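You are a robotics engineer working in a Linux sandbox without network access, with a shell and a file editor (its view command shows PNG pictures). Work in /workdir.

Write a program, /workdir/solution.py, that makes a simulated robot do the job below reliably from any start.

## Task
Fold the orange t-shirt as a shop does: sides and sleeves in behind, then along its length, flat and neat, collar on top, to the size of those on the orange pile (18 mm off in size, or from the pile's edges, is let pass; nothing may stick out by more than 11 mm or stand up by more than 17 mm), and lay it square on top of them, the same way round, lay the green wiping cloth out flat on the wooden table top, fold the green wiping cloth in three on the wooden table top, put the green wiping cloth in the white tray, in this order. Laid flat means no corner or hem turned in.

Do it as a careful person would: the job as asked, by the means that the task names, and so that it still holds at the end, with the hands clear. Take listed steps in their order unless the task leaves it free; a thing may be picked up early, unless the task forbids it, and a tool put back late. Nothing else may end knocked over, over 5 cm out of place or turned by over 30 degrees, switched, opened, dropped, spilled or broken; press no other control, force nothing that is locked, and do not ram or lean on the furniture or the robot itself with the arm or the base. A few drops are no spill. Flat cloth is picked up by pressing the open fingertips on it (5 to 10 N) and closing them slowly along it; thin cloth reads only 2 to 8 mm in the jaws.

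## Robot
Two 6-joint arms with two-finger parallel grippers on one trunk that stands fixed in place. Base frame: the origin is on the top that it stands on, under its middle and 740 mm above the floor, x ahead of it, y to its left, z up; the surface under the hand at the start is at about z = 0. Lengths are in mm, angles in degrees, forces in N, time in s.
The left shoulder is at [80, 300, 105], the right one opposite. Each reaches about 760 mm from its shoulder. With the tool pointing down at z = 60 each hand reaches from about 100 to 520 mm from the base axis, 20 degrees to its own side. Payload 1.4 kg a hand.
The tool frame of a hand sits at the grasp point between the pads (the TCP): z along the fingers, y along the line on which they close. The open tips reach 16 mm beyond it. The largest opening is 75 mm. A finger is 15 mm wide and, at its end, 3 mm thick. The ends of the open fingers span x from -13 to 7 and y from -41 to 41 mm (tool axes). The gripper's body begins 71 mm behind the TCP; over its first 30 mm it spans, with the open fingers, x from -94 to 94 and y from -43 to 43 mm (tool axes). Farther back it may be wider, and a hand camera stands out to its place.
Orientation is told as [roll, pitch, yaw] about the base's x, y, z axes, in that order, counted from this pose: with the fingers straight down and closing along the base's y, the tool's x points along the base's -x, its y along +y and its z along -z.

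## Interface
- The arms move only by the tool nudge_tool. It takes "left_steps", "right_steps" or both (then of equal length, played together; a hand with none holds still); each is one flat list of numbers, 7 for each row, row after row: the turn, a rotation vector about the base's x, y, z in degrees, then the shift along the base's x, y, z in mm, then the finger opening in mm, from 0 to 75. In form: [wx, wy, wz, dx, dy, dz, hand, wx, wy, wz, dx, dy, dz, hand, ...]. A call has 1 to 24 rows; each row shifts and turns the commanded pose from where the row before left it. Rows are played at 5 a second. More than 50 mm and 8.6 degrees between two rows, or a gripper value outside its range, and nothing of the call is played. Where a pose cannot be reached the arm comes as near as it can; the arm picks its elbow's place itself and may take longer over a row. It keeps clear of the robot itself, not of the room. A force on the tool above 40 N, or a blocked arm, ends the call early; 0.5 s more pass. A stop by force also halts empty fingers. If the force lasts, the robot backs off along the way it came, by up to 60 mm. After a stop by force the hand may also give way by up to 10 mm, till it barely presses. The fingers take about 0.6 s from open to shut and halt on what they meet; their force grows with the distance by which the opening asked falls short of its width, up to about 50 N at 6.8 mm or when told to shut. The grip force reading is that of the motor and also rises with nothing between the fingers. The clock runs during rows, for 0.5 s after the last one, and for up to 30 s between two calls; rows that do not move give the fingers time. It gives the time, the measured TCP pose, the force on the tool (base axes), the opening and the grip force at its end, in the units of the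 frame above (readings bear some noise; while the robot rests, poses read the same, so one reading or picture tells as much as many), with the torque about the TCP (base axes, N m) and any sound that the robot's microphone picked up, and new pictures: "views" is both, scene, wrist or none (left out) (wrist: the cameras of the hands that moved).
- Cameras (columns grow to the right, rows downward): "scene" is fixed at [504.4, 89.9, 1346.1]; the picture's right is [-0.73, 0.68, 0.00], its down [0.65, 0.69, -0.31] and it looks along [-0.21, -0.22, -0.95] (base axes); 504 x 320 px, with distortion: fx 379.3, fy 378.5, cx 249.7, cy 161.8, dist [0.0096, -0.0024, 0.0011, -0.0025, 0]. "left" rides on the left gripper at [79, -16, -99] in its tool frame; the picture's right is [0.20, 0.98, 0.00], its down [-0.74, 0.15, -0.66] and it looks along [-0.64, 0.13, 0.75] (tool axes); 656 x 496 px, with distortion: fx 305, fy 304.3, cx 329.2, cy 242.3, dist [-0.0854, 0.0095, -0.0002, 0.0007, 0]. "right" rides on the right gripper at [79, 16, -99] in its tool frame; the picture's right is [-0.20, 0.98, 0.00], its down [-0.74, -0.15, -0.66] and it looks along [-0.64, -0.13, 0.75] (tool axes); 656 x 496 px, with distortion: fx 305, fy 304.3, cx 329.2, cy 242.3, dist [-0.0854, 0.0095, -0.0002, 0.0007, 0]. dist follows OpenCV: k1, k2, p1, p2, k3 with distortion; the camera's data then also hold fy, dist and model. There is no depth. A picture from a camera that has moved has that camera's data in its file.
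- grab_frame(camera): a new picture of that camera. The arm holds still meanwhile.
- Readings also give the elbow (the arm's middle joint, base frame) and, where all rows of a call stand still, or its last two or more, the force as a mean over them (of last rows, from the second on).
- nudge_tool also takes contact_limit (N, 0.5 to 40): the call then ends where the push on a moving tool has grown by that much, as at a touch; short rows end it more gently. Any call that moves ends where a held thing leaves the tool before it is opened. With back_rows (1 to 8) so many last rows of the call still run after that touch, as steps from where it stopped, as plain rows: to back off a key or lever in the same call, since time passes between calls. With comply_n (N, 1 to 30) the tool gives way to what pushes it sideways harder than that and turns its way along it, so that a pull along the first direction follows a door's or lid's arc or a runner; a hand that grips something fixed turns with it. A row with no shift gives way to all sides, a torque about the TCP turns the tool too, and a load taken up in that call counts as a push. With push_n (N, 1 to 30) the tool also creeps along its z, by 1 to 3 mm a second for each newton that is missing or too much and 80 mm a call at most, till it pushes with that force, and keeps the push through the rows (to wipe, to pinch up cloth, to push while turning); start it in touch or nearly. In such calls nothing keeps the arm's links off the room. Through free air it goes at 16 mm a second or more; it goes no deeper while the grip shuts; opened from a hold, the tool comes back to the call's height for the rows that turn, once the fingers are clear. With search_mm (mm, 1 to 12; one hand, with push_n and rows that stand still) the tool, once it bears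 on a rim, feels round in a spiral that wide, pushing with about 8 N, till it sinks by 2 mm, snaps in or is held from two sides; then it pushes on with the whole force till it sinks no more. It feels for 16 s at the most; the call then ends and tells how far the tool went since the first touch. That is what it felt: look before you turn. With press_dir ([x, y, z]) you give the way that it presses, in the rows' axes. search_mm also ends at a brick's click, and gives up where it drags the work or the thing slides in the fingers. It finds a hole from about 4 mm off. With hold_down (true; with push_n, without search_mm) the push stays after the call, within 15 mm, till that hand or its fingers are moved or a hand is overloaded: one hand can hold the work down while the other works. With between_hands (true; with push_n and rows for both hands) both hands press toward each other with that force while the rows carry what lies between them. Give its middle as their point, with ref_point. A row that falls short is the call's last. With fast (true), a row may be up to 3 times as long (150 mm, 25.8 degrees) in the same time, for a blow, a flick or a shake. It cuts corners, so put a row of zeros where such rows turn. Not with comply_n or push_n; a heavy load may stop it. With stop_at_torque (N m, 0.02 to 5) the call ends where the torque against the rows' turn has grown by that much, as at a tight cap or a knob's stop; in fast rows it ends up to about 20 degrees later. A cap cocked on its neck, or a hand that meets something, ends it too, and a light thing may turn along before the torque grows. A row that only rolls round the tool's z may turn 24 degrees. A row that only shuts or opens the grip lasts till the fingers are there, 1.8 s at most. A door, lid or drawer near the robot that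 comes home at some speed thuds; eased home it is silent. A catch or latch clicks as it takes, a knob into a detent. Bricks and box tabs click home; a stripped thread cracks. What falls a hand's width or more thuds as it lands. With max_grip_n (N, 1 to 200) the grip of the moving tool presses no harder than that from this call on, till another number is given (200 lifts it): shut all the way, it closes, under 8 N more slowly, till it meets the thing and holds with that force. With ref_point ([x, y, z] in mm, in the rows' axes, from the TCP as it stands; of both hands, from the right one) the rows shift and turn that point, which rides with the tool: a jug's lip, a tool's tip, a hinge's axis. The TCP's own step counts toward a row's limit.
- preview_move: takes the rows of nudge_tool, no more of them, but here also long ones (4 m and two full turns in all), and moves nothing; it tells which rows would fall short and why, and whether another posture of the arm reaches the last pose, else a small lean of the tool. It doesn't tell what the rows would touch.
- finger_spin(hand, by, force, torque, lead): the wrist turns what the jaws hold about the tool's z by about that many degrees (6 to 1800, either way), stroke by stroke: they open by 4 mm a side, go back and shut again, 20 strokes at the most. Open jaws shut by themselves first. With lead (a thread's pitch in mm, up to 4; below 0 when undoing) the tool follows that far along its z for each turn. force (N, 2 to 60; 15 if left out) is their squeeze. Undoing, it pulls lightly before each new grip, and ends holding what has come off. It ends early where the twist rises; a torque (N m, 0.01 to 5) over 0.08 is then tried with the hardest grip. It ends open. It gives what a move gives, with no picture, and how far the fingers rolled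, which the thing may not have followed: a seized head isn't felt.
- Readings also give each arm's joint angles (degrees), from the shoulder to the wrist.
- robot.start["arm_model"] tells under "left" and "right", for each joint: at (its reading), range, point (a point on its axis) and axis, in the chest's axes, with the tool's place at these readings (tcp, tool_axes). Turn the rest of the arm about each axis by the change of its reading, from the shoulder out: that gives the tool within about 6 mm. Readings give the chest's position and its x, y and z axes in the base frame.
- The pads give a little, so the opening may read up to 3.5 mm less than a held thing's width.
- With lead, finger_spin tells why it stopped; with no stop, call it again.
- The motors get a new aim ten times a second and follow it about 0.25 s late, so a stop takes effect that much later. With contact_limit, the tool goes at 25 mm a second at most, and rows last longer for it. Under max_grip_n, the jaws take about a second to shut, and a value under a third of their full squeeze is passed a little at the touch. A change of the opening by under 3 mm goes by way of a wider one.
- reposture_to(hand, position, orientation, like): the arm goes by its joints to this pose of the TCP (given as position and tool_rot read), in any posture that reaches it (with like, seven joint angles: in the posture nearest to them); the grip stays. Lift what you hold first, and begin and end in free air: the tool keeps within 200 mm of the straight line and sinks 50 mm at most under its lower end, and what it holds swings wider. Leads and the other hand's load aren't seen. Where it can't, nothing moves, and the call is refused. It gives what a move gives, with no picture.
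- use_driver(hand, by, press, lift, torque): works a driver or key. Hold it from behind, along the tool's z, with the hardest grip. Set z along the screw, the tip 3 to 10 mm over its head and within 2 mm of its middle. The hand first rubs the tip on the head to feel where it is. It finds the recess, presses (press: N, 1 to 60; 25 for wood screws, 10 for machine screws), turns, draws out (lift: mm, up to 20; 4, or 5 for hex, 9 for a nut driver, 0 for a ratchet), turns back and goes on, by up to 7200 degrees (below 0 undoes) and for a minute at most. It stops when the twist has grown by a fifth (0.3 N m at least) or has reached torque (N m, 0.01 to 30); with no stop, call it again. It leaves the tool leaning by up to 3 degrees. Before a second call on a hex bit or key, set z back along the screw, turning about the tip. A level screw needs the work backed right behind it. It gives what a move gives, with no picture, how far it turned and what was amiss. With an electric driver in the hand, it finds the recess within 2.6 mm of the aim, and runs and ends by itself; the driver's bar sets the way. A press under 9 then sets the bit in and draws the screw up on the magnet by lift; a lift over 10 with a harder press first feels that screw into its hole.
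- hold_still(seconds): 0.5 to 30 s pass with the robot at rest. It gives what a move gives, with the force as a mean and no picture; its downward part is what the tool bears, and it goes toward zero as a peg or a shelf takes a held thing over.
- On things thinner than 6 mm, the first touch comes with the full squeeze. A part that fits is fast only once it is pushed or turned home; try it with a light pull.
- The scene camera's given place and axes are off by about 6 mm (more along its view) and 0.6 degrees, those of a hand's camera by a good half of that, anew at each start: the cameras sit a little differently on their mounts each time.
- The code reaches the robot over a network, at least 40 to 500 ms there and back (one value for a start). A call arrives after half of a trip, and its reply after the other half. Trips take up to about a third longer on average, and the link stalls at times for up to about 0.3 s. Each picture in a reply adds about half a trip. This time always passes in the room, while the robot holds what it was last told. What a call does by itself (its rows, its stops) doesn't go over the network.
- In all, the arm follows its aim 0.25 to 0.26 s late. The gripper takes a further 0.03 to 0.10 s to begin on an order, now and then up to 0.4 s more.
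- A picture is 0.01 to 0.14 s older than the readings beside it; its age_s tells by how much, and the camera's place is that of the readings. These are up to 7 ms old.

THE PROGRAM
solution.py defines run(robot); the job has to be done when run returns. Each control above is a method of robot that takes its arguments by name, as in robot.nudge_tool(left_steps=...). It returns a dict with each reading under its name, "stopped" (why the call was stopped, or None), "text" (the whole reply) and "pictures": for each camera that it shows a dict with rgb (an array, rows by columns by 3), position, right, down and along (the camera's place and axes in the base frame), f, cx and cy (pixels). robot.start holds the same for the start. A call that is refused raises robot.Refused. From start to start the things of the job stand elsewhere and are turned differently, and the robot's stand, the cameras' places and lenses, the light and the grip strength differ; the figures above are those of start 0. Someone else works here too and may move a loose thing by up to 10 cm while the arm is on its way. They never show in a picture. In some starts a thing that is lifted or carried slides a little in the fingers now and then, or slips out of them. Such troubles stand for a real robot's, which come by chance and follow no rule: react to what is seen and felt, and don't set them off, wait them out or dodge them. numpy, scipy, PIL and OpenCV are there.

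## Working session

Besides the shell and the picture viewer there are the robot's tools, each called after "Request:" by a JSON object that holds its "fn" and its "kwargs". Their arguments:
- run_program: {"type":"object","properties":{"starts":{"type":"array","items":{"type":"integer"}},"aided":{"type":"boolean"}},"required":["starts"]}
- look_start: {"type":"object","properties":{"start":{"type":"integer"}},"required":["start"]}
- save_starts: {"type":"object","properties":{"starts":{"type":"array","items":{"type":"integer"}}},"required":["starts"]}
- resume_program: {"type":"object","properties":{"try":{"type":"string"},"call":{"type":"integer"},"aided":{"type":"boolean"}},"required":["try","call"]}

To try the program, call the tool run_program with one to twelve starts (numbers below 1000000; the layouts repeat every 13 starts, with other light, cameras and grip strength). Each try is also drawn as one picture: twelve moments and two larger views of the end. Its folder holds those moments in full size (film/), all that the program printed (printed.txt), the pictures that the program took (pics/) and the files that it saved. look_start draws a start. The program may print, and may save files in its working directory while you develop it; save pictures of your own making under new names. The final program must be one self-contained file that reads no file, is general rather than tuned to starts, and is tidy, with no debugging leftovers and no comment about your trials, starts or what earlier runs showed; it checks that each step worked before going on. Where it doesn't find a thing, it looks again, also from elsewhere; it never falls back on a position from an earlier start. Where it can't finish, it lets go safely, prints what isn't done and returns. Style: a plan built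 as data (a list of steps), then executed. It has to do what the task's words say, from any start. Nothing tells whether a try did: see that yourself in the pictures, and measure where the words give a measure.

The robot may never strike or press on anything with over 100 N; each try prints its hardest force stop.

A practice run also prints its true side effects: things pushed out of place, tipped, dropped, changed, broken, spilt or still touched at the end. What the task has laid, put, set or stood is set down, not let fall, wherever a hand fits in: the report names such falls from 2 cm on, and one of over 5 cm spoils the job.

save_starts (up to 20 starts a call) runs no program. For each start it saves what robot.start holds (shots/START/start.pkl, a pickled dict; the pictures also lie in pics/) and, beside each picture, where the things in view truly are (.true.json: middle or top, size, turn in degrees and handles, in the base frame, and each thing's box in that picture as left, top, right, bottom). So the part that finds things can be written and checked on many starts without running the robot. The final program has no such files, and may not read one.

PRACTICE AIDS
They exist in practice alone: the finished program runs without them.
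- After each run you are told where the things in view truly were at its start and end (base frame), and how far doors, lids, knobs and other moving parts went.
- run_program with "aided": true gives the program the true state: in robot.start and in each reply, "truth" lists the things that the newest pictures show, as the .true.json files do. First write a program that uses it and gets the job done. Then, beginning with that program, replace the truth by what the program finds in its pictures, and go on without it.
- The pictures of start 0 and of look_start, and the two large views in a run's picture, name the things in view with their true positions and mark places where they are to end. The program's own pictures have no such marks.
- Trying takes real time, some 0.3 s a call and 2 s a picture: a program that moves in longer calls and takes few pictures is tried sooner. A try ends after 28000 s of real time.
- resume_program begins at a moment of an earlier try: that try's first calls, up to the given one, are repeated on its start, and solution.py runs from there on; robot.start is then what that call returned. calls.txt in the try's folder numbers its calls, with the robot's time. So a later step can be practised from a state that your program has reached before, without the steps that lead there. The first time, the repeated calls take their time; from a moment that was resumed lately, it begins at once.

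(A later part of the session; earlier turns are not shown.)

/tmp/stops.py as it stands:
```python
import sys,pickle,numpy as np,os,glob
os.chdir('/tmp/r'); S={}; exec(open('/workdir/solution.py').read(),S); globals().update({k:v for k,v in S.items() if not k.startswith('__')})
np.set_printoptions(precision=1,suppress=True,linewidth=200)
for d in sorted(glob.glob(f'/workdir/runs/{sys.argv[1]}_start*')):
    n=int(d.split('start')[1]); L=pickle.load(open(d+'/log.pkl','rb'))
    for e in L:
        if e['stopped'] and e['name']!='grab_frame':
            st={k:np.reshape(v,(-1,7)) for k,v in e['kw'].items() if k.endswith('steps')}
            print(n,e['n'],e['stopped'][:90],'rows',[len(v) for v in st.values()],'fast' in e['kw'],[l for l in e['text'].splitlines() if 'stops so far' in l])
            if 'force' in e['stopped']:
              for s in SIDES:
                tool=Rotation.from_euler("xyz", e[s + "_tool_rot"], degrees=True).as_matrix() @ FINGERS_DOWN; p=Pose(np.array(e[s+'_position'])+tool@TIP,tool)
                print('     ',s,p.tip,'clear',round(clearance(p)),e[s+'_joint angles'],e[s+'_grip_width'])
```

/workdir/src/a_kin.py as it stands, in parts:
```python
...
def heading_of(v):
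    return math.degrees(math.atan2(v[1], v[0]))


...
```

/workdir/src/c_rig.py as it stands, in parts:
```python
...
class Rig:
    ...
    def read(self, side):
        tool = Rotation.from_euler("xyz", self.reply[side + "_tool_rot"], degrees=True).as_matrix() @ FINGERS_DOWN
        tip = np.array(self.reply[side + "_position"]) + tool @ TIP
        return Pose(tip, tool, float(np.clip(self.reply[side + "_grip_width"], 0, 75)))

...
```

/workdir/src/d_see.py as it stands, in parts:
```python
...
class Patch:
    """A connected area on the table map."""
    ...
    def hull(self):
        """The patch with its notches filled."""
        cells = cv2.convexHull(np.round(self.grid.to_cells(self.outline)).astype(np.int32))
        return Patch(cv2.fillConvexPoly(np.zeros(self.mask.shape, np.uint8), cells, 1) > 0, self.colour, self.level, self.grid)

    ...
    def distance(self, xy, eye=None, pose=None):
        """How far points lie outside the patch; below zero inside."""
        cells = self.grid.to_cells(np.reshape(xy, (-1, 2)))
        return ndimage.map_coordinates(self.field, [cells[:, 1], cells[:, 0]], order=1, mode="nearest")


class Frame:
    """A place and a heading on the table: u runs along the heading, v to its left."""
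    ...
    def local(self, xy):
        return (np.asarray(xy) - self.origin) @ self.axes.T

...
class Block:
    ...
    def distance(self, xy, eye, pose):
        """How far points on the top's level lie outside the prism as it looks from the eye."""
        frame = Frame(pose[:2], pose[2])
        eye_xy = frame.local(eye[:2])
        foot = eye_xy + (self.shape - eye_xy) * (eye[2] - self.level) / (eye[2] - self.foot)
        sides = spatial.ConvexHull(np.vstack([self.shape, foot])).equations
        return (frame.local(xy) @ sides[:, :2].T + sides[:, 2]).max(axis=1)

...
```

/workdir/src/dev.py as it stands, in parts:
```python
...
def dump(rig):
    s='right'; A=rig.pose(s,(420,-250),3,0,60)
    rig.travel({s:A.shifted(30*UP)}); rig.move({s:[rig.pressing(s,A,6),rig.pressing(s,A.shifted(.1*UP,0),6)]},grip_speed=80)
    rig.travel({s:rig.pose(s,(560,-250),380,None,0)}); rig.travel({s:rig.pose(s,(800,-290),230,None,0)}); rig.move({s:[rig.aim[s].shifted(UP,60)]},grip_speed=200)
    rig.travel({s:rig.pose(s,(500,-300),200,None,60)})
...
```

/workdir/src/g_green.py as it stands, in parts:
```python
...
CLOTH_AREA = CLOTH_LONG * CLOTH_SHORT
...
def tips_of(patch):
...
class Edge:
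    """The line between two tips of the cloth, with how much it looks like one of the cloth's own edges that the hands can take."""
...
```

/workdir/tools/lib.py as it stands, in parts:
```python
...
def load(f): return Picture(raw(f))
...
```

View /workdir/v/a.png

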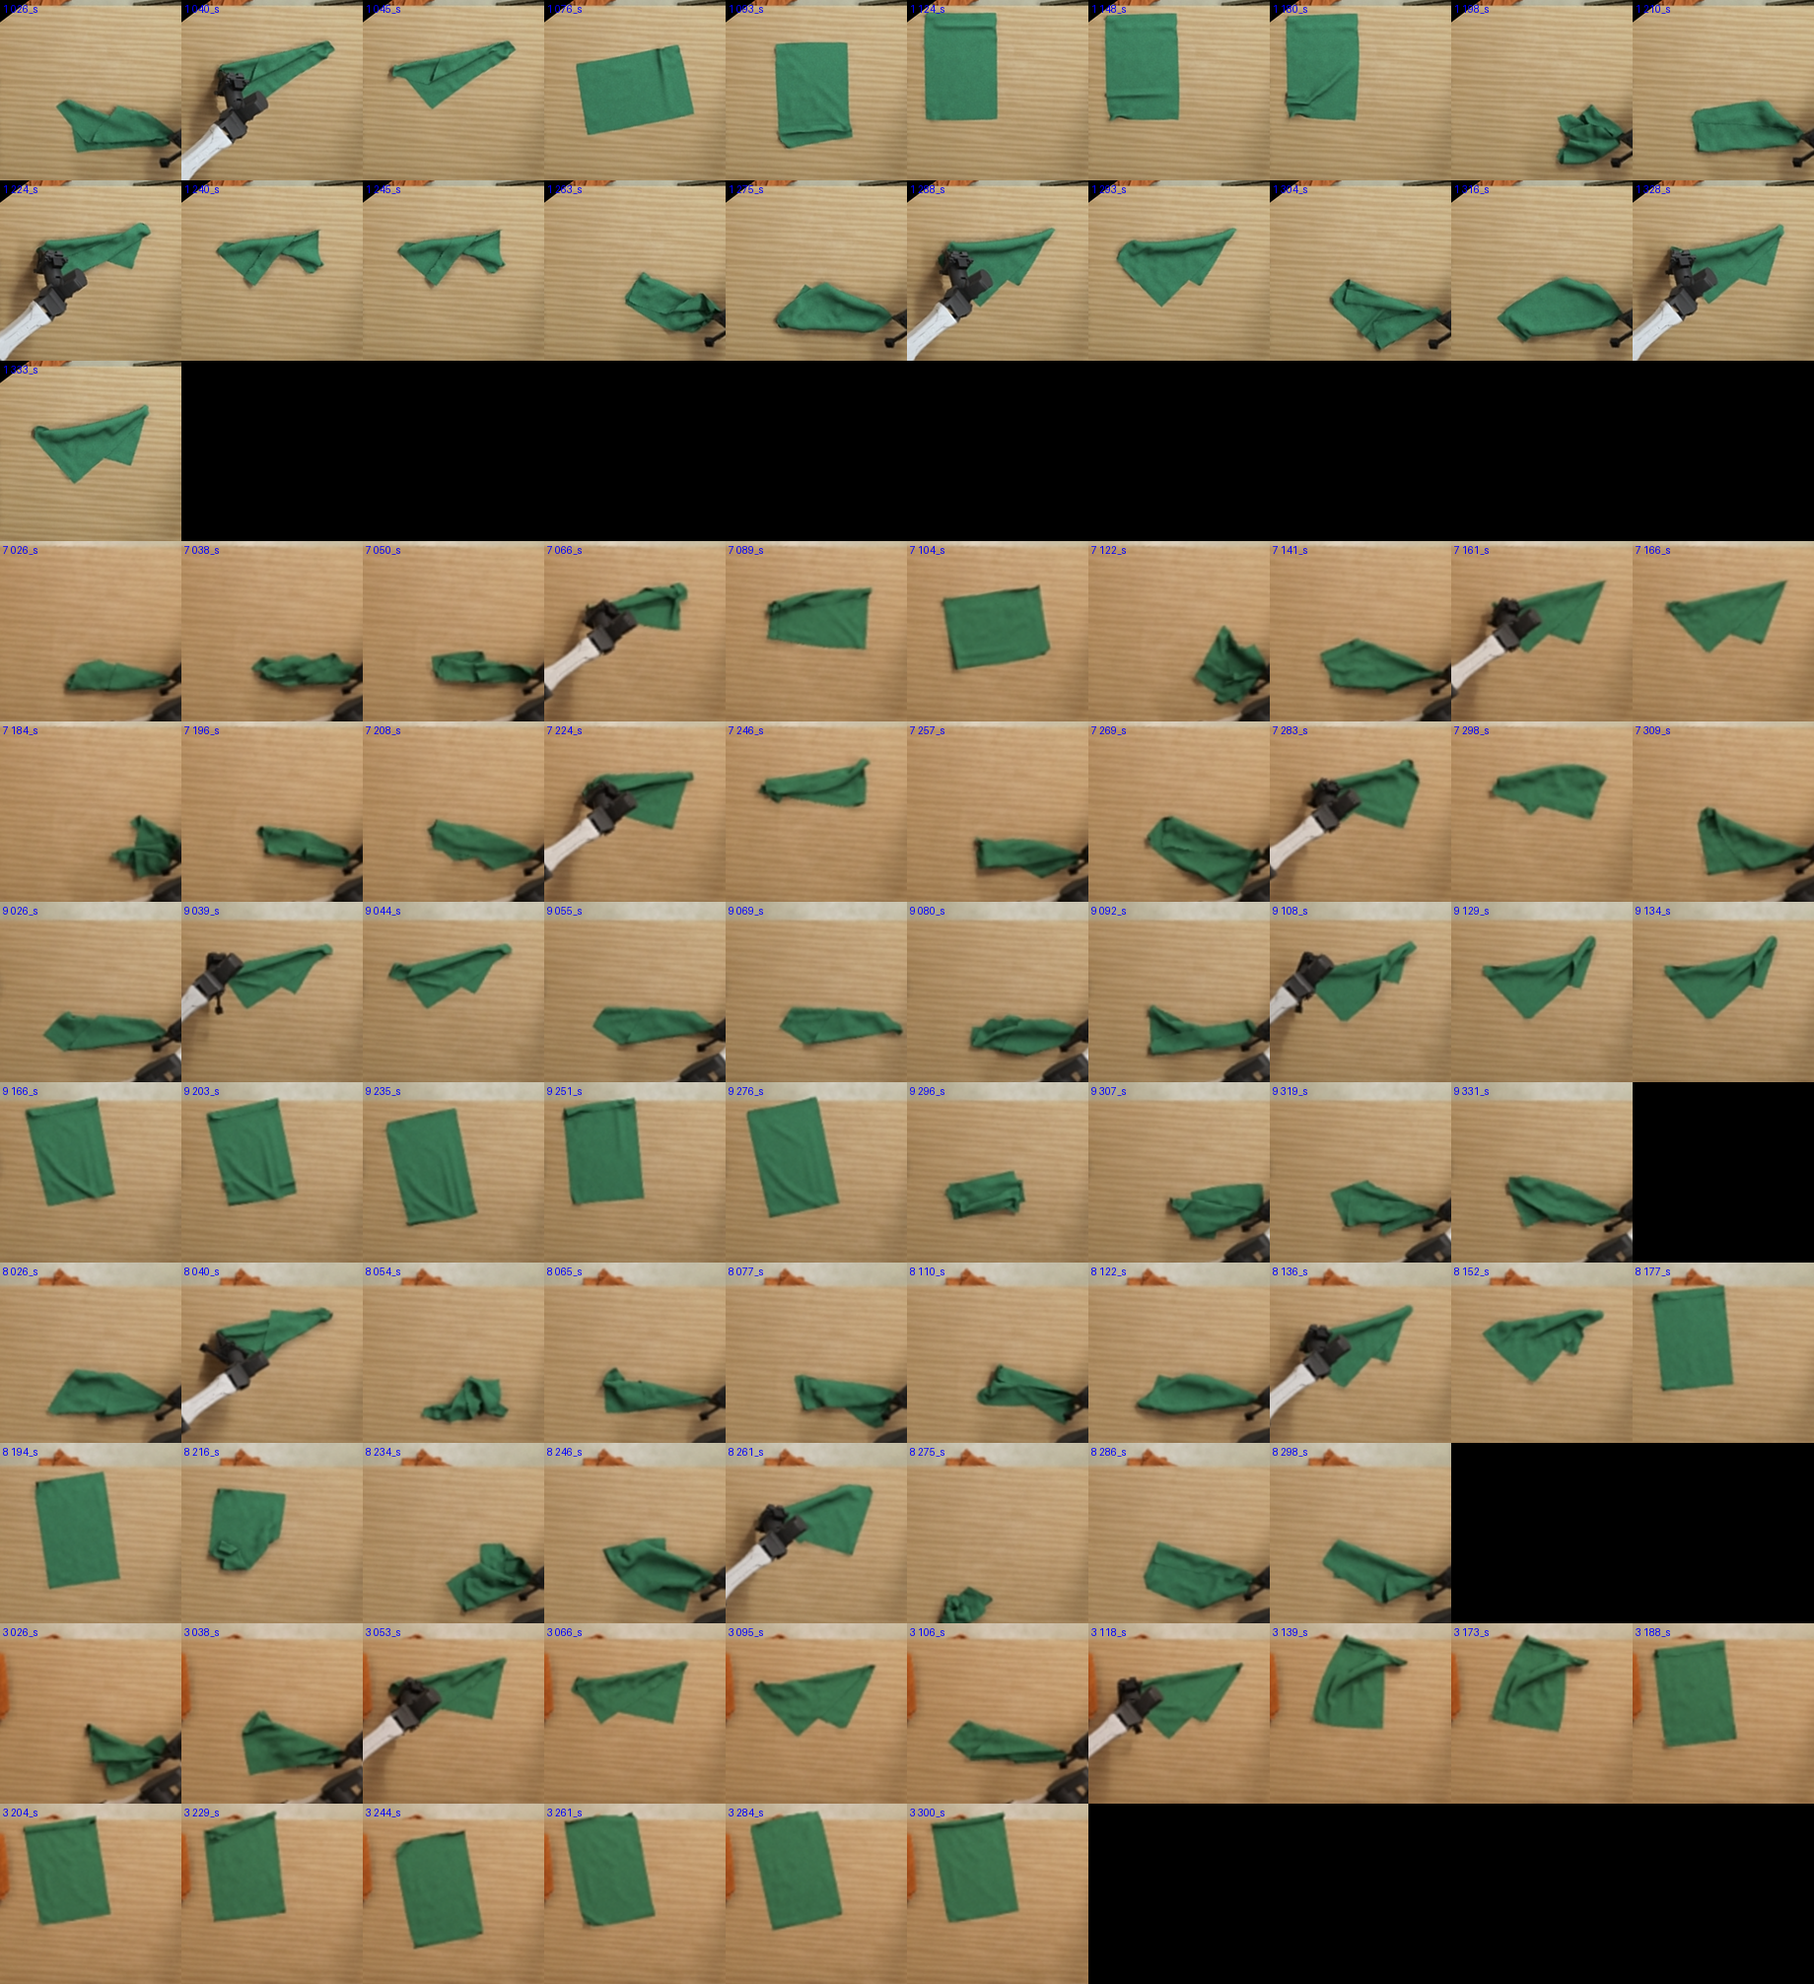

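```bash
cd /workdir; for s in 1 2 6 8 9 10; do grep -v "^reg\|TRUTH" runs/021_start$s/log.txt | grep -B3 "SETBACK.*\(other\|left the tool\|40 N\|joint 4\)" | cut -c1-330 | sed 's/rot\[[^]]*\]//g; s/the commanded pose is now.*//; s/(the readings.*//' | sed "s/^/$s: /"; done | grep -v "SETBACK\|--" | head -60
```

```text
1: MISS ['right']
1: 141 free     t=211.8 |r [ 327.4 -263.7  108.2] err[ 2.5 -0.3 -1.7]  F[ 0.1 -0.2 -1.4] w21.4 
1: 142 above    t=213.2 |r [ 328.8 -265.6  102.9] err[0. 0. 0.]  F[-1.1  0.7  0.1] w28.5  right hand out of reach, approached as far as the arm can: row 1 (row 1: the arm would meet the other arm; short by 57.0 mm and 8.0 degrees)
1: MISS ['right']
1: 173 free     t=252.6 |r [ 329.9 -246.4   62.3] err[0. 0. 0.]  F[-0.5  1.2 -1.2] w22.0  right hand out of reach, approached as far as the arm can: row 4 (row 4: the arm would meet the other arm; short by 17.0 mm and 0.0 degrees)
1: 174 above    t=253.9 |r [ 329.6 -246.4   62.8] err[0. 0. 0.]  F[ 0.1  0.  -1.5] w23.5  right hand out of reach, approached as far as the arm can: row 1 (row 1: the arm would meet the other arm; short by 18.0 mm and 7.0 degrees)
1: STEP lay the green cloth out flat call 240 t 352.0
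1: green [ 499.4 -295.7] 0.39 [([512.0, -108.0], 111, 0.75), ([392.0, -238.0], 107, 0.98), ([434.0, -440.0], 123, 0.06), ([464.0, -476.0], 98, 0.48), ([579.0, -458.0], 85, 0.95)]
1: 241 above    t=354.7 |r [ 561.6 -466.9   57.5] err[0. 0. 0.]  F[-0.5  0.3  0.4] w38.0  right hand out of reach, approached as far as the arm can: row 7 (row 7: joint 4 at its end (1 is at the shoulder); short by 9.0 mm and 2.0 degrees)
2: 147 carry    t=198.5 |l [ 194.4 -185.2  258.8] err[-0.7 -1.5  1.8]  F[ 1.3 -3.2  0.1] w2.8 |r [ 270.1 -550.1  258.4] err[-4.8  8.8  1.4]  F[ 0.   3.1 -2.4] w2.5 
2: taut 384 373
2: 148 carry    t=202.2 |l [ 488.3 -125.1   47.8] err[0. 0. 0.]  F[-1.4  3.2 -1. ] w2.4 |r [ 559.2 -484.2   40.1] err[0. 0. 0.]  F[ 2.8 -1.3 -0.2] w2.5 stopped in row 14 (left hand): the force on the tool passed its limit at 40 N 
6: 325 held     t=509.2 |l [ 238.7 -216.3    9.4] err[ 3.   2.4 -5.6]  F[ 1.1 -4.   0. ] w1.7 |r [ 283.4 -549.     6. ] err[-2.5  2.1 -5.9]  F[-1.   0.1 -0.9] w1.7 
6: lay 1 flips True slant -3 {'left': (-83, 5), 'right': (-47, -31)}
6: 326 carry    t=510.8 |l [ 230.  -226.6  119.8] err[0. 0. 0.]  F[-0.1 -0.7  0.9] w0.1 |r [ 279.2 -543.6  102.1] err[0. 0. 0.]  F[-0.9  0.1 -0.4] w1.7 stopped in row 5 (left hand): the held thing left the tool; 
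8:  46 held     t=83.1 |r [ 562.8 -315.6    5.6] err[ 1.4  3.6 -8.5]  F[-1.9 -0.2  0.7] w3.5 
8: lay 1 flips False slant 2 {'left': (-122, -2), 'right': (-60, -2)}
8:  47 carry    t=87.0 |l [ 201.6 -181.6  383.3] err[0. 0. 0.]  F[ 0.7 -0.6  0.7] w1.9 |r [ 260.7 -381.8  387.1] err[0. 0. 0.]  F[ 1.4  0.4 -1.3] w2.8  right hand out of reach, approached as far as the arm can: row 15 (row 15: the arm would meet the other arm; short by 28.0 mm and 10.0 degrees)
8: 208 held     t=355.8 |r [ 313.1 -358.6    9.9] err[-1.3 -0.3 -1.2]  F[-0.1  0.6 -0.9] w1.9 
8: lay -1 flips False slant 1 {'left': (-87, 9), 'right': (-83, 5)}
8: 209 carry    t=358.1 |l [ 381.9 -172.7  209. ] err[0. 0. 0.]  F[-0.8 -0.9  0.2] w2.0 |r [ 419.9 -320.3  227.7] err[0. 0. 0.]  F[ 1.1 -0.7  2.1] w0.0 stopped in row 8 (right hand): the held thing left the tool; 
8: 267 held     t=451.5 |r [ 411.6 -399.9   10.5] err[-3.2 -0.4 -1.8]  F[-0.7  0.4 -0.3] w2.2 
8: lay 1 flips True slant -30 {'left': (-8, 110), 'right': (-111, 33)}
8: 268 carry    t=455.4 |l [ 197.5 -182.   307.3] err[0. 0. 0.]  F[-1.1  1.9 -1.8] w2.8 |r [ 254.6 -465.8  310.2] err[0. 0. 0.]  F[-1.7  0.4  0. ] w0.7 stopped in row 14 (right hand): the held thing left the tool; 
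9:  61 held     t=95.0 |l [ 316.3 -197.9   24.5] err[ 2.9 -2.   9.4]  F[-0.6  2.3  0.7] w1.6 
9: lay 1 flips False slant -16 {'left': (-9, 16), 'right': (-49, 16)}
9:  62 carry    t=96.2 |l [ 311.3 -201.    61.5] err[0. 0. 0.]  F[ 0.9 -0.9 -0.3] w0.1 |r [ 285.  -556.4   54.3] err[0. 0. 0.]  F[-1.  -0.8 -1. ] w1.5 stopped in row 3 (left hand): the held thing left the tool; 
10: 148 held     t=236.9 |r [ 341.4 -271.6    5.1] err[-7.1 -3.9 -6.3]  F[-0.6 -0.7 -0.7] w2.0 
10: lay 1 flips True slant -56 {'left': (12, 90), 'right': (-41, -37)}
10: 149 carry    t=241.5 |l [ 171.6 -202.   380.4] err[0. 0. 0.]  F[ 0.2  0.4 -1. ] w1.3 |r [ 220.5 -503.   440.1] err[0. 0. 0.]  F[ 0.6 -0.4 -2.5] w0.7 stopped in row 17 (right hand): the held thing left the tool; 
```

```bash
cd /workdir; sed -n '1,/^class Block/p' src/d_see.py; cat /tmp/pk.py | head -20; cat /tmp/pairs.py | head -50
```

```text
# ------------------------------------------------------------------ seeing

TABLE = Grid((-80, 820), (-820, 480), 2.0)
CLOTH_Z = 3.0
FINGER = [(x, y, z) for z, xs, ys in ((16, (4, -10), (0, 3)), (-55, (16, -42), (0, 26)), (-72, (16, -42), (0, 26)))
          for x in xs for y in ys]
GRIPPER_BODY = [(x, y, z) for x in (-40, 15) for y in (-52, 52) for z in (-72, -100)]


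class Picture(Camera):
    """A camera's picture with its colours sorted: a score above zero means cloth of that colour."""

    def __init__(self, picture):
        super().__init__(picture)
        smooth = cv2.GaussianBlur(self.rgb.astype(np.float32), (0, 0), 0.6)
        logs = np.log(smooth + 6)
        self.bright = smooth.max(axis=2)
        self.red, self.yellow = logs[..., 0] - logs[..., 1], logs[..., 1] - logs[..., 2]
        warm = self.red[(self.bright > 70) & (self.yellow > 0.2) & (self.red > 0.05)]
        split = 0.38
        for _ in range(4):
            low, high = warm[warm < split], warm[warm >= split]
            if min(len(low), len(high)) > 500:
                split = float(np.clip((np.median(low) + np.median(high)) / 2, 0.32, 0.44))
        lit = np.percentile(self.bright[self.yellow > 0.2], 70) if len(warm) else 150
        split = split + 0.28 * np.maximum(1 - self.bright / lit, 0)
        self.wood = (self.red > -0.2) & (self.red < split) & (self.yellow > 0.1) & (self.bright > 35)
        tone = np.median((self.red + self.yellow)[self.wood & (self.yellow > 0.22)]) if self.wood.any() else 0.5
        white = np.minimum(np.minimum(0.6 * tone - self.red - self.yellow, self.red + 0.2), self.bright / 80 - 1)
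        orange = np.minimum(self.red - split, self.yellow - 0.25)
        enclosed = cv2.morphologyEx(cv2.morphologyEx((orange > 0).astype(np.uint8), cv2.MORPH_OPEN, disc(1)), cv2.MORPH_CLOSE, disc(12))
        printed = ndimage.binary_fill_holes(enclosed) & (cv2.dilate((white > -0.2 * tone).astype(np.uint8), disc(3)) > 0)
        self.score = {"orange": np.where(printed, np.maximum(orange, 0.1), orange), "green": -0.2 - self.red, "white": white}
        self.hidden = np.zeros(self.wood.shape, np.uint8)

    def hide_gripper(self, pose):
        """Marks what the fingers and the gripper's body cover in a hand camera's picture."""
        parts = [[(x, sign * (pose.opening / 2 + y), z) for x, y, z in FINGER] for sign in (1, -1)] + [GRIPPER_BODY]
        for part in parts:
            pixels = self.project(pose.tcp + np.array(part) @ pose.tool.T)
            cv2.fillConvexPoly(self.hidden, cv2.convexHull(pixels[pixels[:, 0] > -5000].astype(np.int32)), 1)
        self.hidden = cv2.dilate(self.hidden, disc(9))

    def mount_error(self, hand):
        """How far a hand camera sits from its given place, in the tool's axes, going by the fingertips; None if they are unclear."""
        normals, ends = [], []
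        for sign in (1, -1):
            end, inside = (hand.tcp + hand.tool @ [x, sign * (hand.opening / 2 + y), z] for x, y, z in ((5, 1.5, 16), (-6, 5, -8)))
            expected, seed = self.project([end, inside])
            col, row = seed.astype(int)
            dark = self.bright < 0.6 * self.bright[row, col] + 0.4 * np.percentile(self.bright[row - 45:row + 45, col - 45:col + 45], 75)
            labels = ndimage.label(cv2.morphologyEx(dark.astype(np.uint8), cv2.MORPH_OPEN, disc(2)))[0]
            finger = np.argwhere((labels == labels[row, col]) & dark)[:, ::-1]
            near = finger[np.linalg.norm(finger - expected, axis=1) < 32]
            if len(near) < 100:
                return None
            reach = near @ unit(expected - seed)
            tip = near[reach > reach.max() - 2].mean(axis=0)
            if np.mean(np.linalg.norm(finger - tip, axis=1) < 10) * len(finger) > 125:
                return None
            ray = unit(self.rays(tip)[0])
            normals.append(np.eye(3) - np.outer(ray, ray))
            ends.append(end)
        eye = np.linalg.solve(sum(normals), sum(normal @ end for normal, end in zip(normals, ends)))
        sound = np.linalg.norm(normals[0] @ (eye - ends[0])) < 0.5 and np.linalg.norm(eye - self.position) < 16
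        return (eye - self.position) @ hand.tool if sound else None

    def hide_arm(self, skeleton):
        radii = 55 * self.focal[0] / np.linalg.norm(skeleton - self.position, axis=1)
        for pixel, radius in zip(self.project(skeleton), radii):
            cv2.circle(self.hidden, (int(pixel[0]), int(pixel[1])), int(radius), 1, -1)

    def mapped(self, mask, level):
        """A mask of the picture on the table map, without what the robot hides."""
        return TABLE.draw(self, (mask & (self.hidden == 0)).astype(np.uint8), level, cv2.INTER_NEAREST) > 0

    def patches(self, colour, level, least_area, within=True):
        """The areas of that colour on the table map, largest first."""
        mask = ((TABLE.draw(self, self.score[colour], level) > 0) & within).astype(np.uint8)
        labels, _ = ndimage.label(cv2.morphologyEx(mask, cv2.MORPH_OPEN, disc(1)))
        areas = np.bincount(labels.ravel())[1:] * TABLE.cell ** 2
        return [Patch(labels == k + 1, colour, level) for k in np.argsort(-areas) if areas[k] >= least_area]

    def edge_pixels(self, colour):
        """Pixels where cloth of that colour borders on bare wood."""
        cloth = cv2.morphologyEx((self.score[colour] > 0).astype(np.uint8), cv2.MORPH_OPEN, disc(2))
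        wood = cv2.morphologyEx((self.wood & (cloth == 0)).astype(np.uint8), cv2.MORPH_OPEN, disc(2))
        dark = cv2.dilate(((self.bright < 40) & (self.red < 0.45) & (cloth == 0)).astype(np.uint8), disc(5))
        rim = (cloth > cv2.erode(cloth, disc(1))) & (cv2.dilate(wood, disc(3)) > 0) & (dark == 0) & (self.hidden == 0)
        rows, cols = np.nonzero(rim)
        return np.column_stack([cols, rows]).astype(float)


def disc(radius):
    return cv2.getStructuringElement(cv2.MORPH_ELLIPSE, (2 * radius + 1, 2 * radius + 1))


class Patch:
    """A connected area on the table map."""

    pose = doubt = np.zeros(0)

    def __init__(self, mask, colour, level, grid=TABLE):
        self.mask, self.colour, self.level, self.grid = ndimage.binary_fill_holes(mask), colour, level, grid
        rows, cols = np.nonzero(self.mask)
        self.points = grid.to_base(np.column_stack([cols, rows]))
        self.area = len(rows) * grid.cell ** 2
        self.centre = self.points.mean(axis=0)
        inside = self.mask.astype(np.uint8)
        contour = max(cv2.findContours(inside, cv2.RETR_EXTERNAL, cv2.CHAIN_APPROX_NONE)[0], key=len)
        self.outline = grid.to_base(contour[:, 0])
        inner, outer = (cv2.distanceTransform(m, cv2.DIST_L2, cv2.DIST_MASK_PRECISE) for m in (inside, 1 - inside))
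        self.field = cv2.GaussianBlur(np.where(self.mask, 0.5 - inner, outer - 0.5).astype(float), (0, 0), 1.0) * grid.cell

    def hull(self):
        """The patch with its notches filled."""
        cells = cv2.convexHull(np.round(self.grid.to_cells(self.outline)).astype(np.int32))
        return Patch(cv2.fillConvexPoly(np.zeros(self.mask.shape, np.uint8), cells, 1) > 0, self.colour, self.level, self.grid)

    def outermost(self, heading):
        reach = self.outline @ along(heading)
        return self.outline[reach > reach.max() - 2].mean(axis=0)

    def distance(self, xy, eye=None, pose=None):
        """How far points lie outside the patch; below zero inside."""
        cells = self.grid.to_cells(np.reshape(xy, (-1, 2)))
        return ndimage.map_coordinates(self.field, [cells[:, 1], cells[:, 0]], order=1, mode="nearest")


class Frame:
    """A place and a heading on the table: u runs along the heading, v to its left."""

    def __init__(self, origin, heading):
        self.origin, self.heading = np.array(origin, float), wrap(heading)
        self.axes = np.array([along(heading), along(heading + 90)])

    def local(self, xy):
        return (np.asarray(xy) - self.origin) @ self.axes.T

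    def place(self, u, v):
        return self.origin + np.array([u, v]) @ self.axes


def fit_line(points):
    """Offset and slope of v over u through the points, heeding outliers little."""
    u, v = np.asarray(points, float).T
    weights = np.ones(len(u))
    for _ in range(6):
        slope, offset = np.polyfit(u, v, 1, w=weights)
        weights = 1 / np.sqrt(1 + ((v - offset - slope * u) / 3) ** 2)
    return offset, slope


def box_frame(patch, heading):
    """The middle and axis of a roughly oblong patch, within 45 degrees of `heading`, its length and its width."""
    centre, _, angle = cv2.minAreaRect(patch.outline.astype(np.float32))
    frame = Frame(centre, heading + wrap(angle - heading, 90))
    for _ in range(2):
        local = frame.local(patch.outline)
        low, high = local[:, 0].min(), local[:, 0].max()
        inset = min(35, (high - low) / 4)
        sides = local[(local[:, 0] > low + inset) & (local[:, 0] < high - inset)]
        middle = (sides[:, 1].min() + sides[:, 1].max()) / 2
        left, right = fit_line(sides[sides[:, 1] > middle]), fit_line(sides[sides[:, 1] < middle])
        frame = Frame(frame.place((low + high) / 2, (left[0] + right[0]) / 2),
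                      frame.heading + math.degrees((left[1] + right[1]) / 2))
    return frame, np.ptp(frame.local(patch.outline)[:, 0]), left[0] - right[0]


class Block:
import pickle,sys,glob,re
from PIL import Image
def pics(run,s):
    d=f'/workdir/runs/{run}_start{s}'; L=pickle.load(open(d+'/log.pkl','rb'))
    fs=sorted(glob.glob(d+'/pics/*.png')); g=[e for e in L if e['name']=='grab_frame']
    return d,L,{e['n']:(e,fs[3+k]) for k,e in enumerate(g) if 3+k<len(fs)}
if __name__=='__main__':
    out=[]
    for s in (0,4,7,11):
        d,L,P=pics('019',s); t=open(d+'/log.txt').read()
        n=int(re.search(r'(\d+) survey',t).group(1))
        out+=[P[n+1][1],P[n+2][1]]
    print(out)
    W=Image.new('RGB',(480*4,363*2))
    for k,f in enumerate(out): W.paste(Image.open(f).rotate(180).resize((480,363)),(480*(k%4),363*(k//4)))
    W.save('/workdir/v/a.png')
exec(open('/workdir/tools/lib.py').read())
for f in 'e_hand f_shirt g_green'.split(): exec(open(f'/workdir/src/{f}.py').read())
import re
sys.path.insert(0,'/tmp'); import pk
def log(*a): pass
data=[]
for run in sys.argv[1].split(','):
  for s in range(40):
    if not os.path.exists(f'/workdir/runs/{run}_start{s}/log.pkl'): continue
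    d,L,P=pk.pics(run,s); t=open(d+'/log.txt').read()
    for n,(e,f) in P.items():
        if e['kw']['camera']!='scene': continue
        T=[x for x in e.get('truth',[]) if x['name'].startswith('green')]
        prev=[x for x in L[:n] if 'left_position' in x][-1]
        if not T or T[0]['centre'][1]<-560 or min(prev['left_position'][2],prev['right_position'][2])<150: continue
        c=green_in(load(f))
        if c is None: continue
        data.append((run,s,n,c,T[0]))
pickle.dump([(r,s,n,c.mask,T) for r,s,n,c,T in data],open('/tmp/pairs_'+sys.argv[1]+'.pkl','wb')); print(len(data))
```

```bash
cd /workdir; ls runs | sed 's/_.*//' | uniq -c | tr '\n' ' '; ls /tmp/pairs_*; time python /tmp/pairs.py 019,020,021; cat tools/lib.py
```

```text
      1 003       2 004       6 006       8 007      12 008       8 009       1 010       1 011       8 012      12 013      12 014       1 015      12 016       9 017      12 018      12 019      12 020      12 021 /tmp/pairs_018,019.pkl
214
import sys,pickle,json,glob,os
for _f in ('a_kin','b_cam','c_rig','d_see'): exec(open(f'/workdir/src/{_f}.py').read())
from PIL import Image
np.set_printoptions(precision=1,suppress=True,linewidth=200)
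def raw(f):
    d=json.load(open(f[:-4]+'.json')); d['rgb']=np.array(Image.open(f).convert('RGB')); return d
def load(f): return Picture(raw(f))
def pics(run,cam): return sorted(glob.glob(f'/workdir/runs/{run}/pics/*_{cam}.png'))
def shot(i): return pickle.load(open(f'/workdir/shots/{i}/start.pkl','rb'))
def true(i): return json.load(open(f'/workdir/shots/{i}/pics/000_scene.true.json'))['things']
def tip_of(pic,side):
    # tool pose from the nominal camera mount
    s=1 if side=='right' else -1
    M=Rotation.from_matrix(np.column_stack([[-0.2028*s,0.9792,0],[-0.7390,-0.1531*s,-0.6561],[-0.6425,-0.1331*s,0.7547]])).as_matrix()
    tool=pic.axes@M.T; return pic.position-tool@np.array([79,16*s,-99])+tool@TIP, tool
def sheet(ims,cols,out='/workdir/v/a.png'):
    h=max(i.shape[0] for i in ims); w=max(i.shape[1] for i in ims)
    W=np.zeros((h*((len(ims)+cols-1)//cols),w*cols,3),np.uint8)
    for k,i in enumerate(ims): W[h*(k//cols):h*(k//cols)+i.shape[0],w*(k%cols):w*(k%cols)+i.shape[1]]=i
    Image.fromarray(W).save(out)
HALF=np.array([(3,0),(0,30),(-11,60),(1,82),(11,113),(37,170),(88,257),(106,278),(203,222),(197,184),(484,182)],float)
def true_patch(T):
    C=np.array(T['own_corners'])[:,:2]; n=np.array(T['neck'][:2])
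    ax=unit((C[0]+C[1])/2-n); R=np.array([ax,[-ax[1],ax[0]]]).T
    poly=np.vstack([HALF,HALF[::-1]*[1,-1]])@R.T+n
    m=np.zeros(TABLE.shape,np.uint8); cv2.fillPoly(m,[np.round(TABLE.to_cells(poly)*16).astype(np.int32)],1,shift=4)
    return Patch(m>0)
real	0m15.304s
user	0m13.226s
sys	0m2.224s
```

```bash
cat > /tmp/an/fitedge.py <<'E'
exec(open('/workdir/tools/lib.py').read())
for f in 'e_hand f_shirt g_green'.split(): exec(open(f'/workdir/src/{f}.py').read())
def log(*a): pass
D=pickle.load(open('/tmp/pairs_019,020,021.pkl','rb'))+[d for d in pickle.load(open('/tmp/pairs_018,019.pkl','rb')) if d[0]=='018']
S=[];prev=None
for run,s,n,mask,T in D:
    c=Patch(mask,'green',3); C=np.array(T['own_corners'])[:,:2]
    if prev is not None and np.abs(C-prev).max()<4: continue
    prev=C
    shift=np.array(T['centre'][:2])
    lo,hi=c.outline.min(0),c.outline.max(0); off=(lo+hi)/2-shift
    if np.linalg.norm(off)>45: off=0*off
    tips=tips_of(c)
    for t in tips:
        d=np.linalg.norm(C+off-t.xy,axis=1); t.k=int(d.argmin()); t.d=d.min()
    S.append((run,s,n,c,T,tips))
pickle.dump([(r,s,n,c.mask,T,[(t.k,t.d) for t in tips]) for r,s,n,c,T,tips in S],open('/tmp/an/edges.pkl','wb'))
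print(len(S)); import collections
res=collections.defaultdict(list)
for run,s,n,c,T,tips in S:
    a=c.area/CLOTH_AREA; E=sorted((Edge(c,x,y) for x in tips for y in tips if x is not y),key=lambda e:-e.worth)
    good=lambda e:(e.tips['left'].k-e.tips['right'].k)%2==1 and max(t.d for t in e.tips.values())<45
    anyg=any(good(e) and e.worth>-9 for e in E)
    res[min(int(a*10),9)].append((anyg,bool(E) and E[0].worth>.7,bool(E) and E[0].worth>.7 and good(E[0])))
for k in sorted(res): print(k,len(res[k]),np.sum(res[k],0))
tt=[(t.square,t.angle,t.d,c.area/CLOTH_AREA) for *_,c,T,tips in S for t in tips]; tt=np.array(tt)
for lo,hi in((0,.05),(.05,.3),(.3,.6),(.6,.85),(.85,1.1)):
  for nm,m0 in (('small',tt[:,3]<.7),('big',tt[:,3]>=.7)):
    m=(tt[:,0]>=lo)&(tt[:,0]<hi)&m0; print(lo,nm,m.sum(),'d<22 %.2f d<45 %.2f'%((tt[m,2]<22).mean(),(tt[m,2]<45).mean()))
E
cd /workdir; python /tmp/an/fitedge.py
```

```text
249
1 7 [1 2 0]
2 16 [12 13  3]
3 24 [19 20  6]
4 38 [35 30 19]
5 48 [43 46 31]
6 21 [19 18 14]
7 11 [11 11 10]
8 19 [19 19 14]
9 65 [65 65 65]
0 small 211 d<22 0.27 d<45 0.52
0 big 70 d<22 0.67 d<45 0.93
0.05 small 79 d<22 0.39 d<45 0.75
0.05 big 47 d<22 0.85 d<45 1.00
0.3 small 124 d<22 0.48 d<45 0.90
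0.3 big 52 d<22 0.77 d<45 1.00
0.6 small 114 d<22 0.50 d<45 0.94
0.6 big 53 d<22 0.81 d<45 0.94
0.85 small 131 d<22 0.45 d<45 0.81
0.85 big 160 d<22 0.72 d<45 0.96
```

```bash
cat > /tmp/an/fit2.py <<'E'
exec(open('/workdir/tools/lib.py').read())
for f in 'e_hand f_shirt g_green'.split(): exec(open(f'/workdir/src/{f}.py').read())
S=pickle.load(open('/tmp/an/edges.pkl','rb')); X=[];Y=[];Gp=[];A=[];W0=[]
names='sqsum sqmin short long overhang hollow span along1 dist angle hull diag nb offshort'.split()
for g,(run,s,n,mask,T,lab) in enumerate(S):
    c=Patch(mask,'green',3); a=c.area/CLOTH_AREA
    if a<.3: continue
    tips=tips_of(c); hull=c.hull()
    dm=max([np.linalg.norm(x.xy-y.xy) for x in tips for y in tips]+[1])
    for i,x in enumerate(tips):
        for j,y in enumerate(tips):
            span=np.linalg.norm(x.xy-y.xy)
            if j<=i or not 150<span<410: continue
            line=heading_of(x.xy-y.xy); ahead=Frame(y.xy,line-90).local(c.outline)[:,0]
            over=min(ahead.max(),-ahead.min()); dd=c.distance(np.linspace(x.xy,y.xy,13)[1:-1]); hollow=dd[1:].max()
            short,long=(math.exp(-((span-side)/28)**2) for side in (237,362))
            f=[x.square+y.square,min(x.square,y.square),short,long,over/60,max(hollow,0)/60,span/100,(np.abs(dd)<7).mean(),
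               sum(np.linalg.norm(t.xy-c.centre) for t in (x,y))/100,(max(x.angle,100)+max(y.angle,100))/100,-sum(hull.distance(t.xy)[0] for t in(x,y))/30,
               float(span>dm-1 and a<.75),float(j-i in(1,len(tips)-1)),math.exp(-((span-215)/25)**2)]
            X.append(f); Gp.append(g); A.append(a); Y.append((lab[i][0]-lab[j][0])%2==1 and max(lab[i][1],lab[j][1])<45)
            W0.append(x.square+y.square+max(short,.7*long)-over/60-hollow/60)
X=np.array(X);Y=np.array(Y,float);Gp=np.array(Gp);A=np.array(A);W0=np.array(W0)
def fit(cols,m):
    Z=np.c_[X[:,cols],np.ones(len(X))]
    r=optimize.minimize(lambda w:np.sum(np.logaddexp(0,Z[m]@w)-Y[m]*(Z[m]@w))+.15*w[:-1]@w[:-1],np.zeros(Z.shape[1])); return r.x,Z@r.x,r.fun
def top(sc,lo=.3,hi=.8):
    r=[(Y[Gp==g][sc[Gp==g].argmax()],sc[Gp==g].max()) for g in np.unique(Gp[(A>=lo)&(A<hi)])]; return np.array(r)
m=A<.9; print('old',top(W0)[:,0].mean(),len(top(W0)),m.sum())
cols=[]
for _ in range(8):
    b=min((fit(cols+[k],m)[2],k) for k in range(X.shape[1]) if k not in cols); cols.append(b[1]); w,sc,_=fit(cols,m)
    print([names[k] for k in cols],np.round(w,2).tolist(),round(b[0]),'top1 %.2f'%top(sc)[:,0].mean(),'big %.2f'%top(sc,.8,2)[:,0].mean())
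r=top(sc)
for lo,hi in((-9,-1),(-1,0),(0,1),(1,2),(2,9)): k=(r[:,1]>=lo)&(r[:,1]<hi); print(lo,k.sum(),r[k,0].mean())
E
cd /workdir; python /tmp/an/fit2.py
```

```text
old 0.6690140845070423 142 909
['overhang'] [-0.88, 0.39] 577 top1 0.42 big 0.94
['overhang', 'diag'] [-0.8, -2.59, 0.49] 547 top1 0.43 big 0.94
['overhang', 'diag', 'angle'] [-0.73, -3.1, -3.55, 8.67] 511 top1 0.72 big 0.94
['overhang', 'diag', 'angle', 'hollow'] [-0.95, -3.2, -3.86, -3.0, 9.77] 492 top1 0.65 big 0.94
['overhang', 'diag', 'angle', 'hollow', 'span'] [-0.8, -2.93, -4.03, -3.34, -0.37, 11.13] 487 top1 0.73 big 0.94
['overhang', 'diag', 'angle', 'hollow', 'span', 'dist'] [-0.53, -2.87, -3.3, -2.6, -0.88, 1.26, 6.31] 474 top1 0.73 big 0.94
['overhang', 'diag', 'angle', 'hollow', 'span', 'dist', 'along1'] [-0.74, -3.0, -3.59, -2.92, -0.97, 1.41, -0.91, 7.24] 469 top1 0.74 big 0.94
['overhang', 'diag', 'angle', 'hollow', 'span', 'dist', 'along1', 'nb'] [-0.94, -3.08, -3.69, -2.74, -1.01, 1.52, -0.82, -0.54, 7.59] 467 top1 0.72 big 0.94
-9 2 0.0
-1 11 0.18181818181818182
0 43 0.6976744186046512
1 61 0.8032786885245902
2 25 0.84
```

```bash
cd /workdir; grep -v "^reg\|TRUTH" runs/021_start1/log.txt | sed 's/rot\[[^]]*\]//g; s/F\[[^]]*\]//g' | awk '/call 124 /{f=1} f{print; n++} n>22{exit}' | cut -c1-260; echo; grep -v "^reg\|TRUTH" runs/021_start5/log.txt | grep -B4 "40 N" | cut -c1-300 | head -12; python /tmp/stops.py 021 2>&1 | tail -12
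```

```text
STEP lay the green cloth out flat call 124 t 189.1
green [ 525.3 -168.6] 1.02 [([710.0, -48.0], 112, 0.66), ([342.0, -49.0], 110, 0.88), ([344.0, -293.0], 114, 0.56), ([710.0, -290.0], 112, 0.68)]
pair [([342.0, -49.0], 0.88), ([344.0, -293.0], 0.56)] 2.72 neat True leads False True
125 above    t=191.6 |l [339.7 -65.2  49.8] err[-3.4  2.5  1.2]   w34.2 |r [ 350.8 -271.4   45.9] err[4.8 2.  0. ]   w30.3 
edge left TipGrip [336.  -67.6] [338.2 -77.8] bite 34.0 head -91 tilt (9, 0) normal 179 fit 1.0 [10.2  5.2 -3.5  0.8  1.9 -0.1] KIND F3 10 1
edge right TipGrip [ 337.  -273.6] [ 336.7 -275.5] bite 25.0 head -89 tilt (0, 0) normal -179 fit 1.0 [  1.3 -13.2  -1.8  -0.   -0.2  -0.8] KIND F2 7 1
129 press    t=194.6 |l [337.3 -82.5   7.2] err[ 7.8 -9.7 27.2]   w44.1 |r [ 343.5 -263.4    1.6] err[7.6 6.1 6.7]   w30.2 
130 shut     t=197.0 |l [350.7 -79.5   5.8] err[-3.4 -9.9 34.3]   w3.3 |r [ 342.6 -263.2    1.1] err[ 2.4  6.8 11.4]   w0.0 
131 held     t=198.2 |l [356.4 -84.2  15.9] err[-5.6 -0.7  1.9]   w2.6 |r [ 358.2 -261.3    7.9] err[-2.2  0.4 -3.6]   w0.0 
MISS ['right']
133 free     t=201.6 |r [ 342.1 -261.7   57.2] err[0. 0. 0.]   w21.9  right hand out of reach, approached as far as the arm can: row 3 (row 3: the arm would meet the other arm; short by 14.0 mm and 0.0 degrees)
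134 above    t=202.9 |r [ 341.1 -273.4   48.4] err[-3.1  1.9  2.3]   w35.2 
edge right TipGrip [ 336.7 -275.5] [ 336.8 -276.2] bite 23.0 head -89 tilt (0, 0) normal -179 fit 0.99 [  2.9 -13.7  -1.9   0.3   0.   -1.3] KIND F0 10 1
137 press    t=205.6 |r [ 330.2 -265.7    1.1] err[ 5.   0.5 10.2]   w32.5 
138 shut     t=207.6 |r [ 349.5 -265.4    1.3] err[-2.4  2.3 12.4]   w0.0 
139 held     t=208.4 |r [ 349.9 -263.2   10.5] err[-7.1 -1.3 -0.9]   w0.0 
MISS ['right']
141 free     t=211.8 |r [ 327.4 -263.7  108.2] err[ 2.5 -0.3 -1.7]   w21.4 
142 above    t=213.2 |r [ 328.8 -265.6  102.9] err[0. 0. 0.]   w28.5  right hand out of reach, approached as far as the arm can: row 1 (row 1: the arm would meet the other arm; short by 57.0 mm and 8.0 degrees)
SETBACK right hand out of reach, approached as far as the arm can: row 1 (row 1: the arm would meet the other arm; short by 57.0 mm and 8.0 degrees)
144 free     t=216.2 |l [359.6 -48.2  62.2] err[ -2.4  -0.7 -12.8]   w21.6 
thirds 3 -94 93 2 375 252 0.992 [ 5.6 12.8  3.9  8.7]
STEP lay the green cloth out flat call 148 t 219.9

MISS ['left']
159 free     t=239.6 |l [ 343.1 -256.1   53.7] err[  3.    2.2 -17.8] rot[1.2 0.7 0.3] F[-0.1 -1.4 -0.8] w21.9 
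160 above    t=240.5 |l [ 341.5 -263.2   66.9] err[ 2.5 -1.8 14.6] rot[-1.  -0.9 -0.1] F[-0.9  2.9  0. ] w36.0 
edge left TipGrip [ 349.2 -258.3] [ 357.7 -268.2] bite 35.0 head -52 tilt (39, 0) normal 218 fit 0.94 [20.2  6.8 -3.3 -0.9  3.8  2.4] KIND F3 10 2
163 press    t=243.0 |l [ 347.1 -270.8   17.3] err[0. 0. 0.] rot[0. 0. 0.] F[-0.5  0.8  4.1] w45.0 stopped in row 3 (left hand): the force on the tool passed its limit at 40 N (the readings are from after the stop); the commanded pose is now the measured one
163 shut     t=243.0 |l [ 347.1 -270.8   17.3] err[0. 0. 0.] rot[0. 0. 0.] F[-0.5  0.8  4.1] w45.0 stopped in row 3 (left hand): the force on the tool passed its limit at 40 N (the readings are from after the stop); the commanded pose is now the measured one
      right [ 560.4 -489.9   16.2] clear 68 [-23.5, 54.1, 0.0, 47.5, 58.4, 81.8, -0.4] 1.7
6 181 stopped in row 3 (left hand): the held thing left the tool; the commanded pose is now the  rows [3, 3] False []
6 267 stopped in row 2 (left hand): the arm was blocked; the commanded pose is now the measured  rows [2, 2] False ['stops so far: 1']
6 326 stopped in row 5 (left hand): the held thing left the tool; the commanded pose is now the  rows [9, 9] True ['stops so far: 1']
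8 49 stopped in row 1 (right hand): the arm was blocked; the commanded pose is now the measured rows [6, 6] False ['stops so far: 1']
8 209 stopped in row 8 (right hand): the held thing left the tool; the commanded pose is now the rows [14, 14] True ['stops so far: 1']
8 268 stopped in row 14 (right hand): the held thing left the tool; the commanded pose is now th rows [14, 14] True ['stops so far: 1']
9 62 stopped in row 3 (left hand): the held thing left the tool; the commanded pose is now the  rows [9, 9] True []
9 173 stopped in row 2 (right hand): the held thing left the tool; the commanded pose is now the rows [2, 2] False []
9 181 stopped in row 2 (right hand): the held thing left the tool; the commanded pose is now the rows [2, 2] False []
9 210 stopped in row 2 (right hand): the held thing left the tool; the commanded pose is now the rows [2, 2] False []
9 258 stopped in row 1 (right hand): the held thing left the tool; the commanded pose is now the rows [1, 1] False []
```

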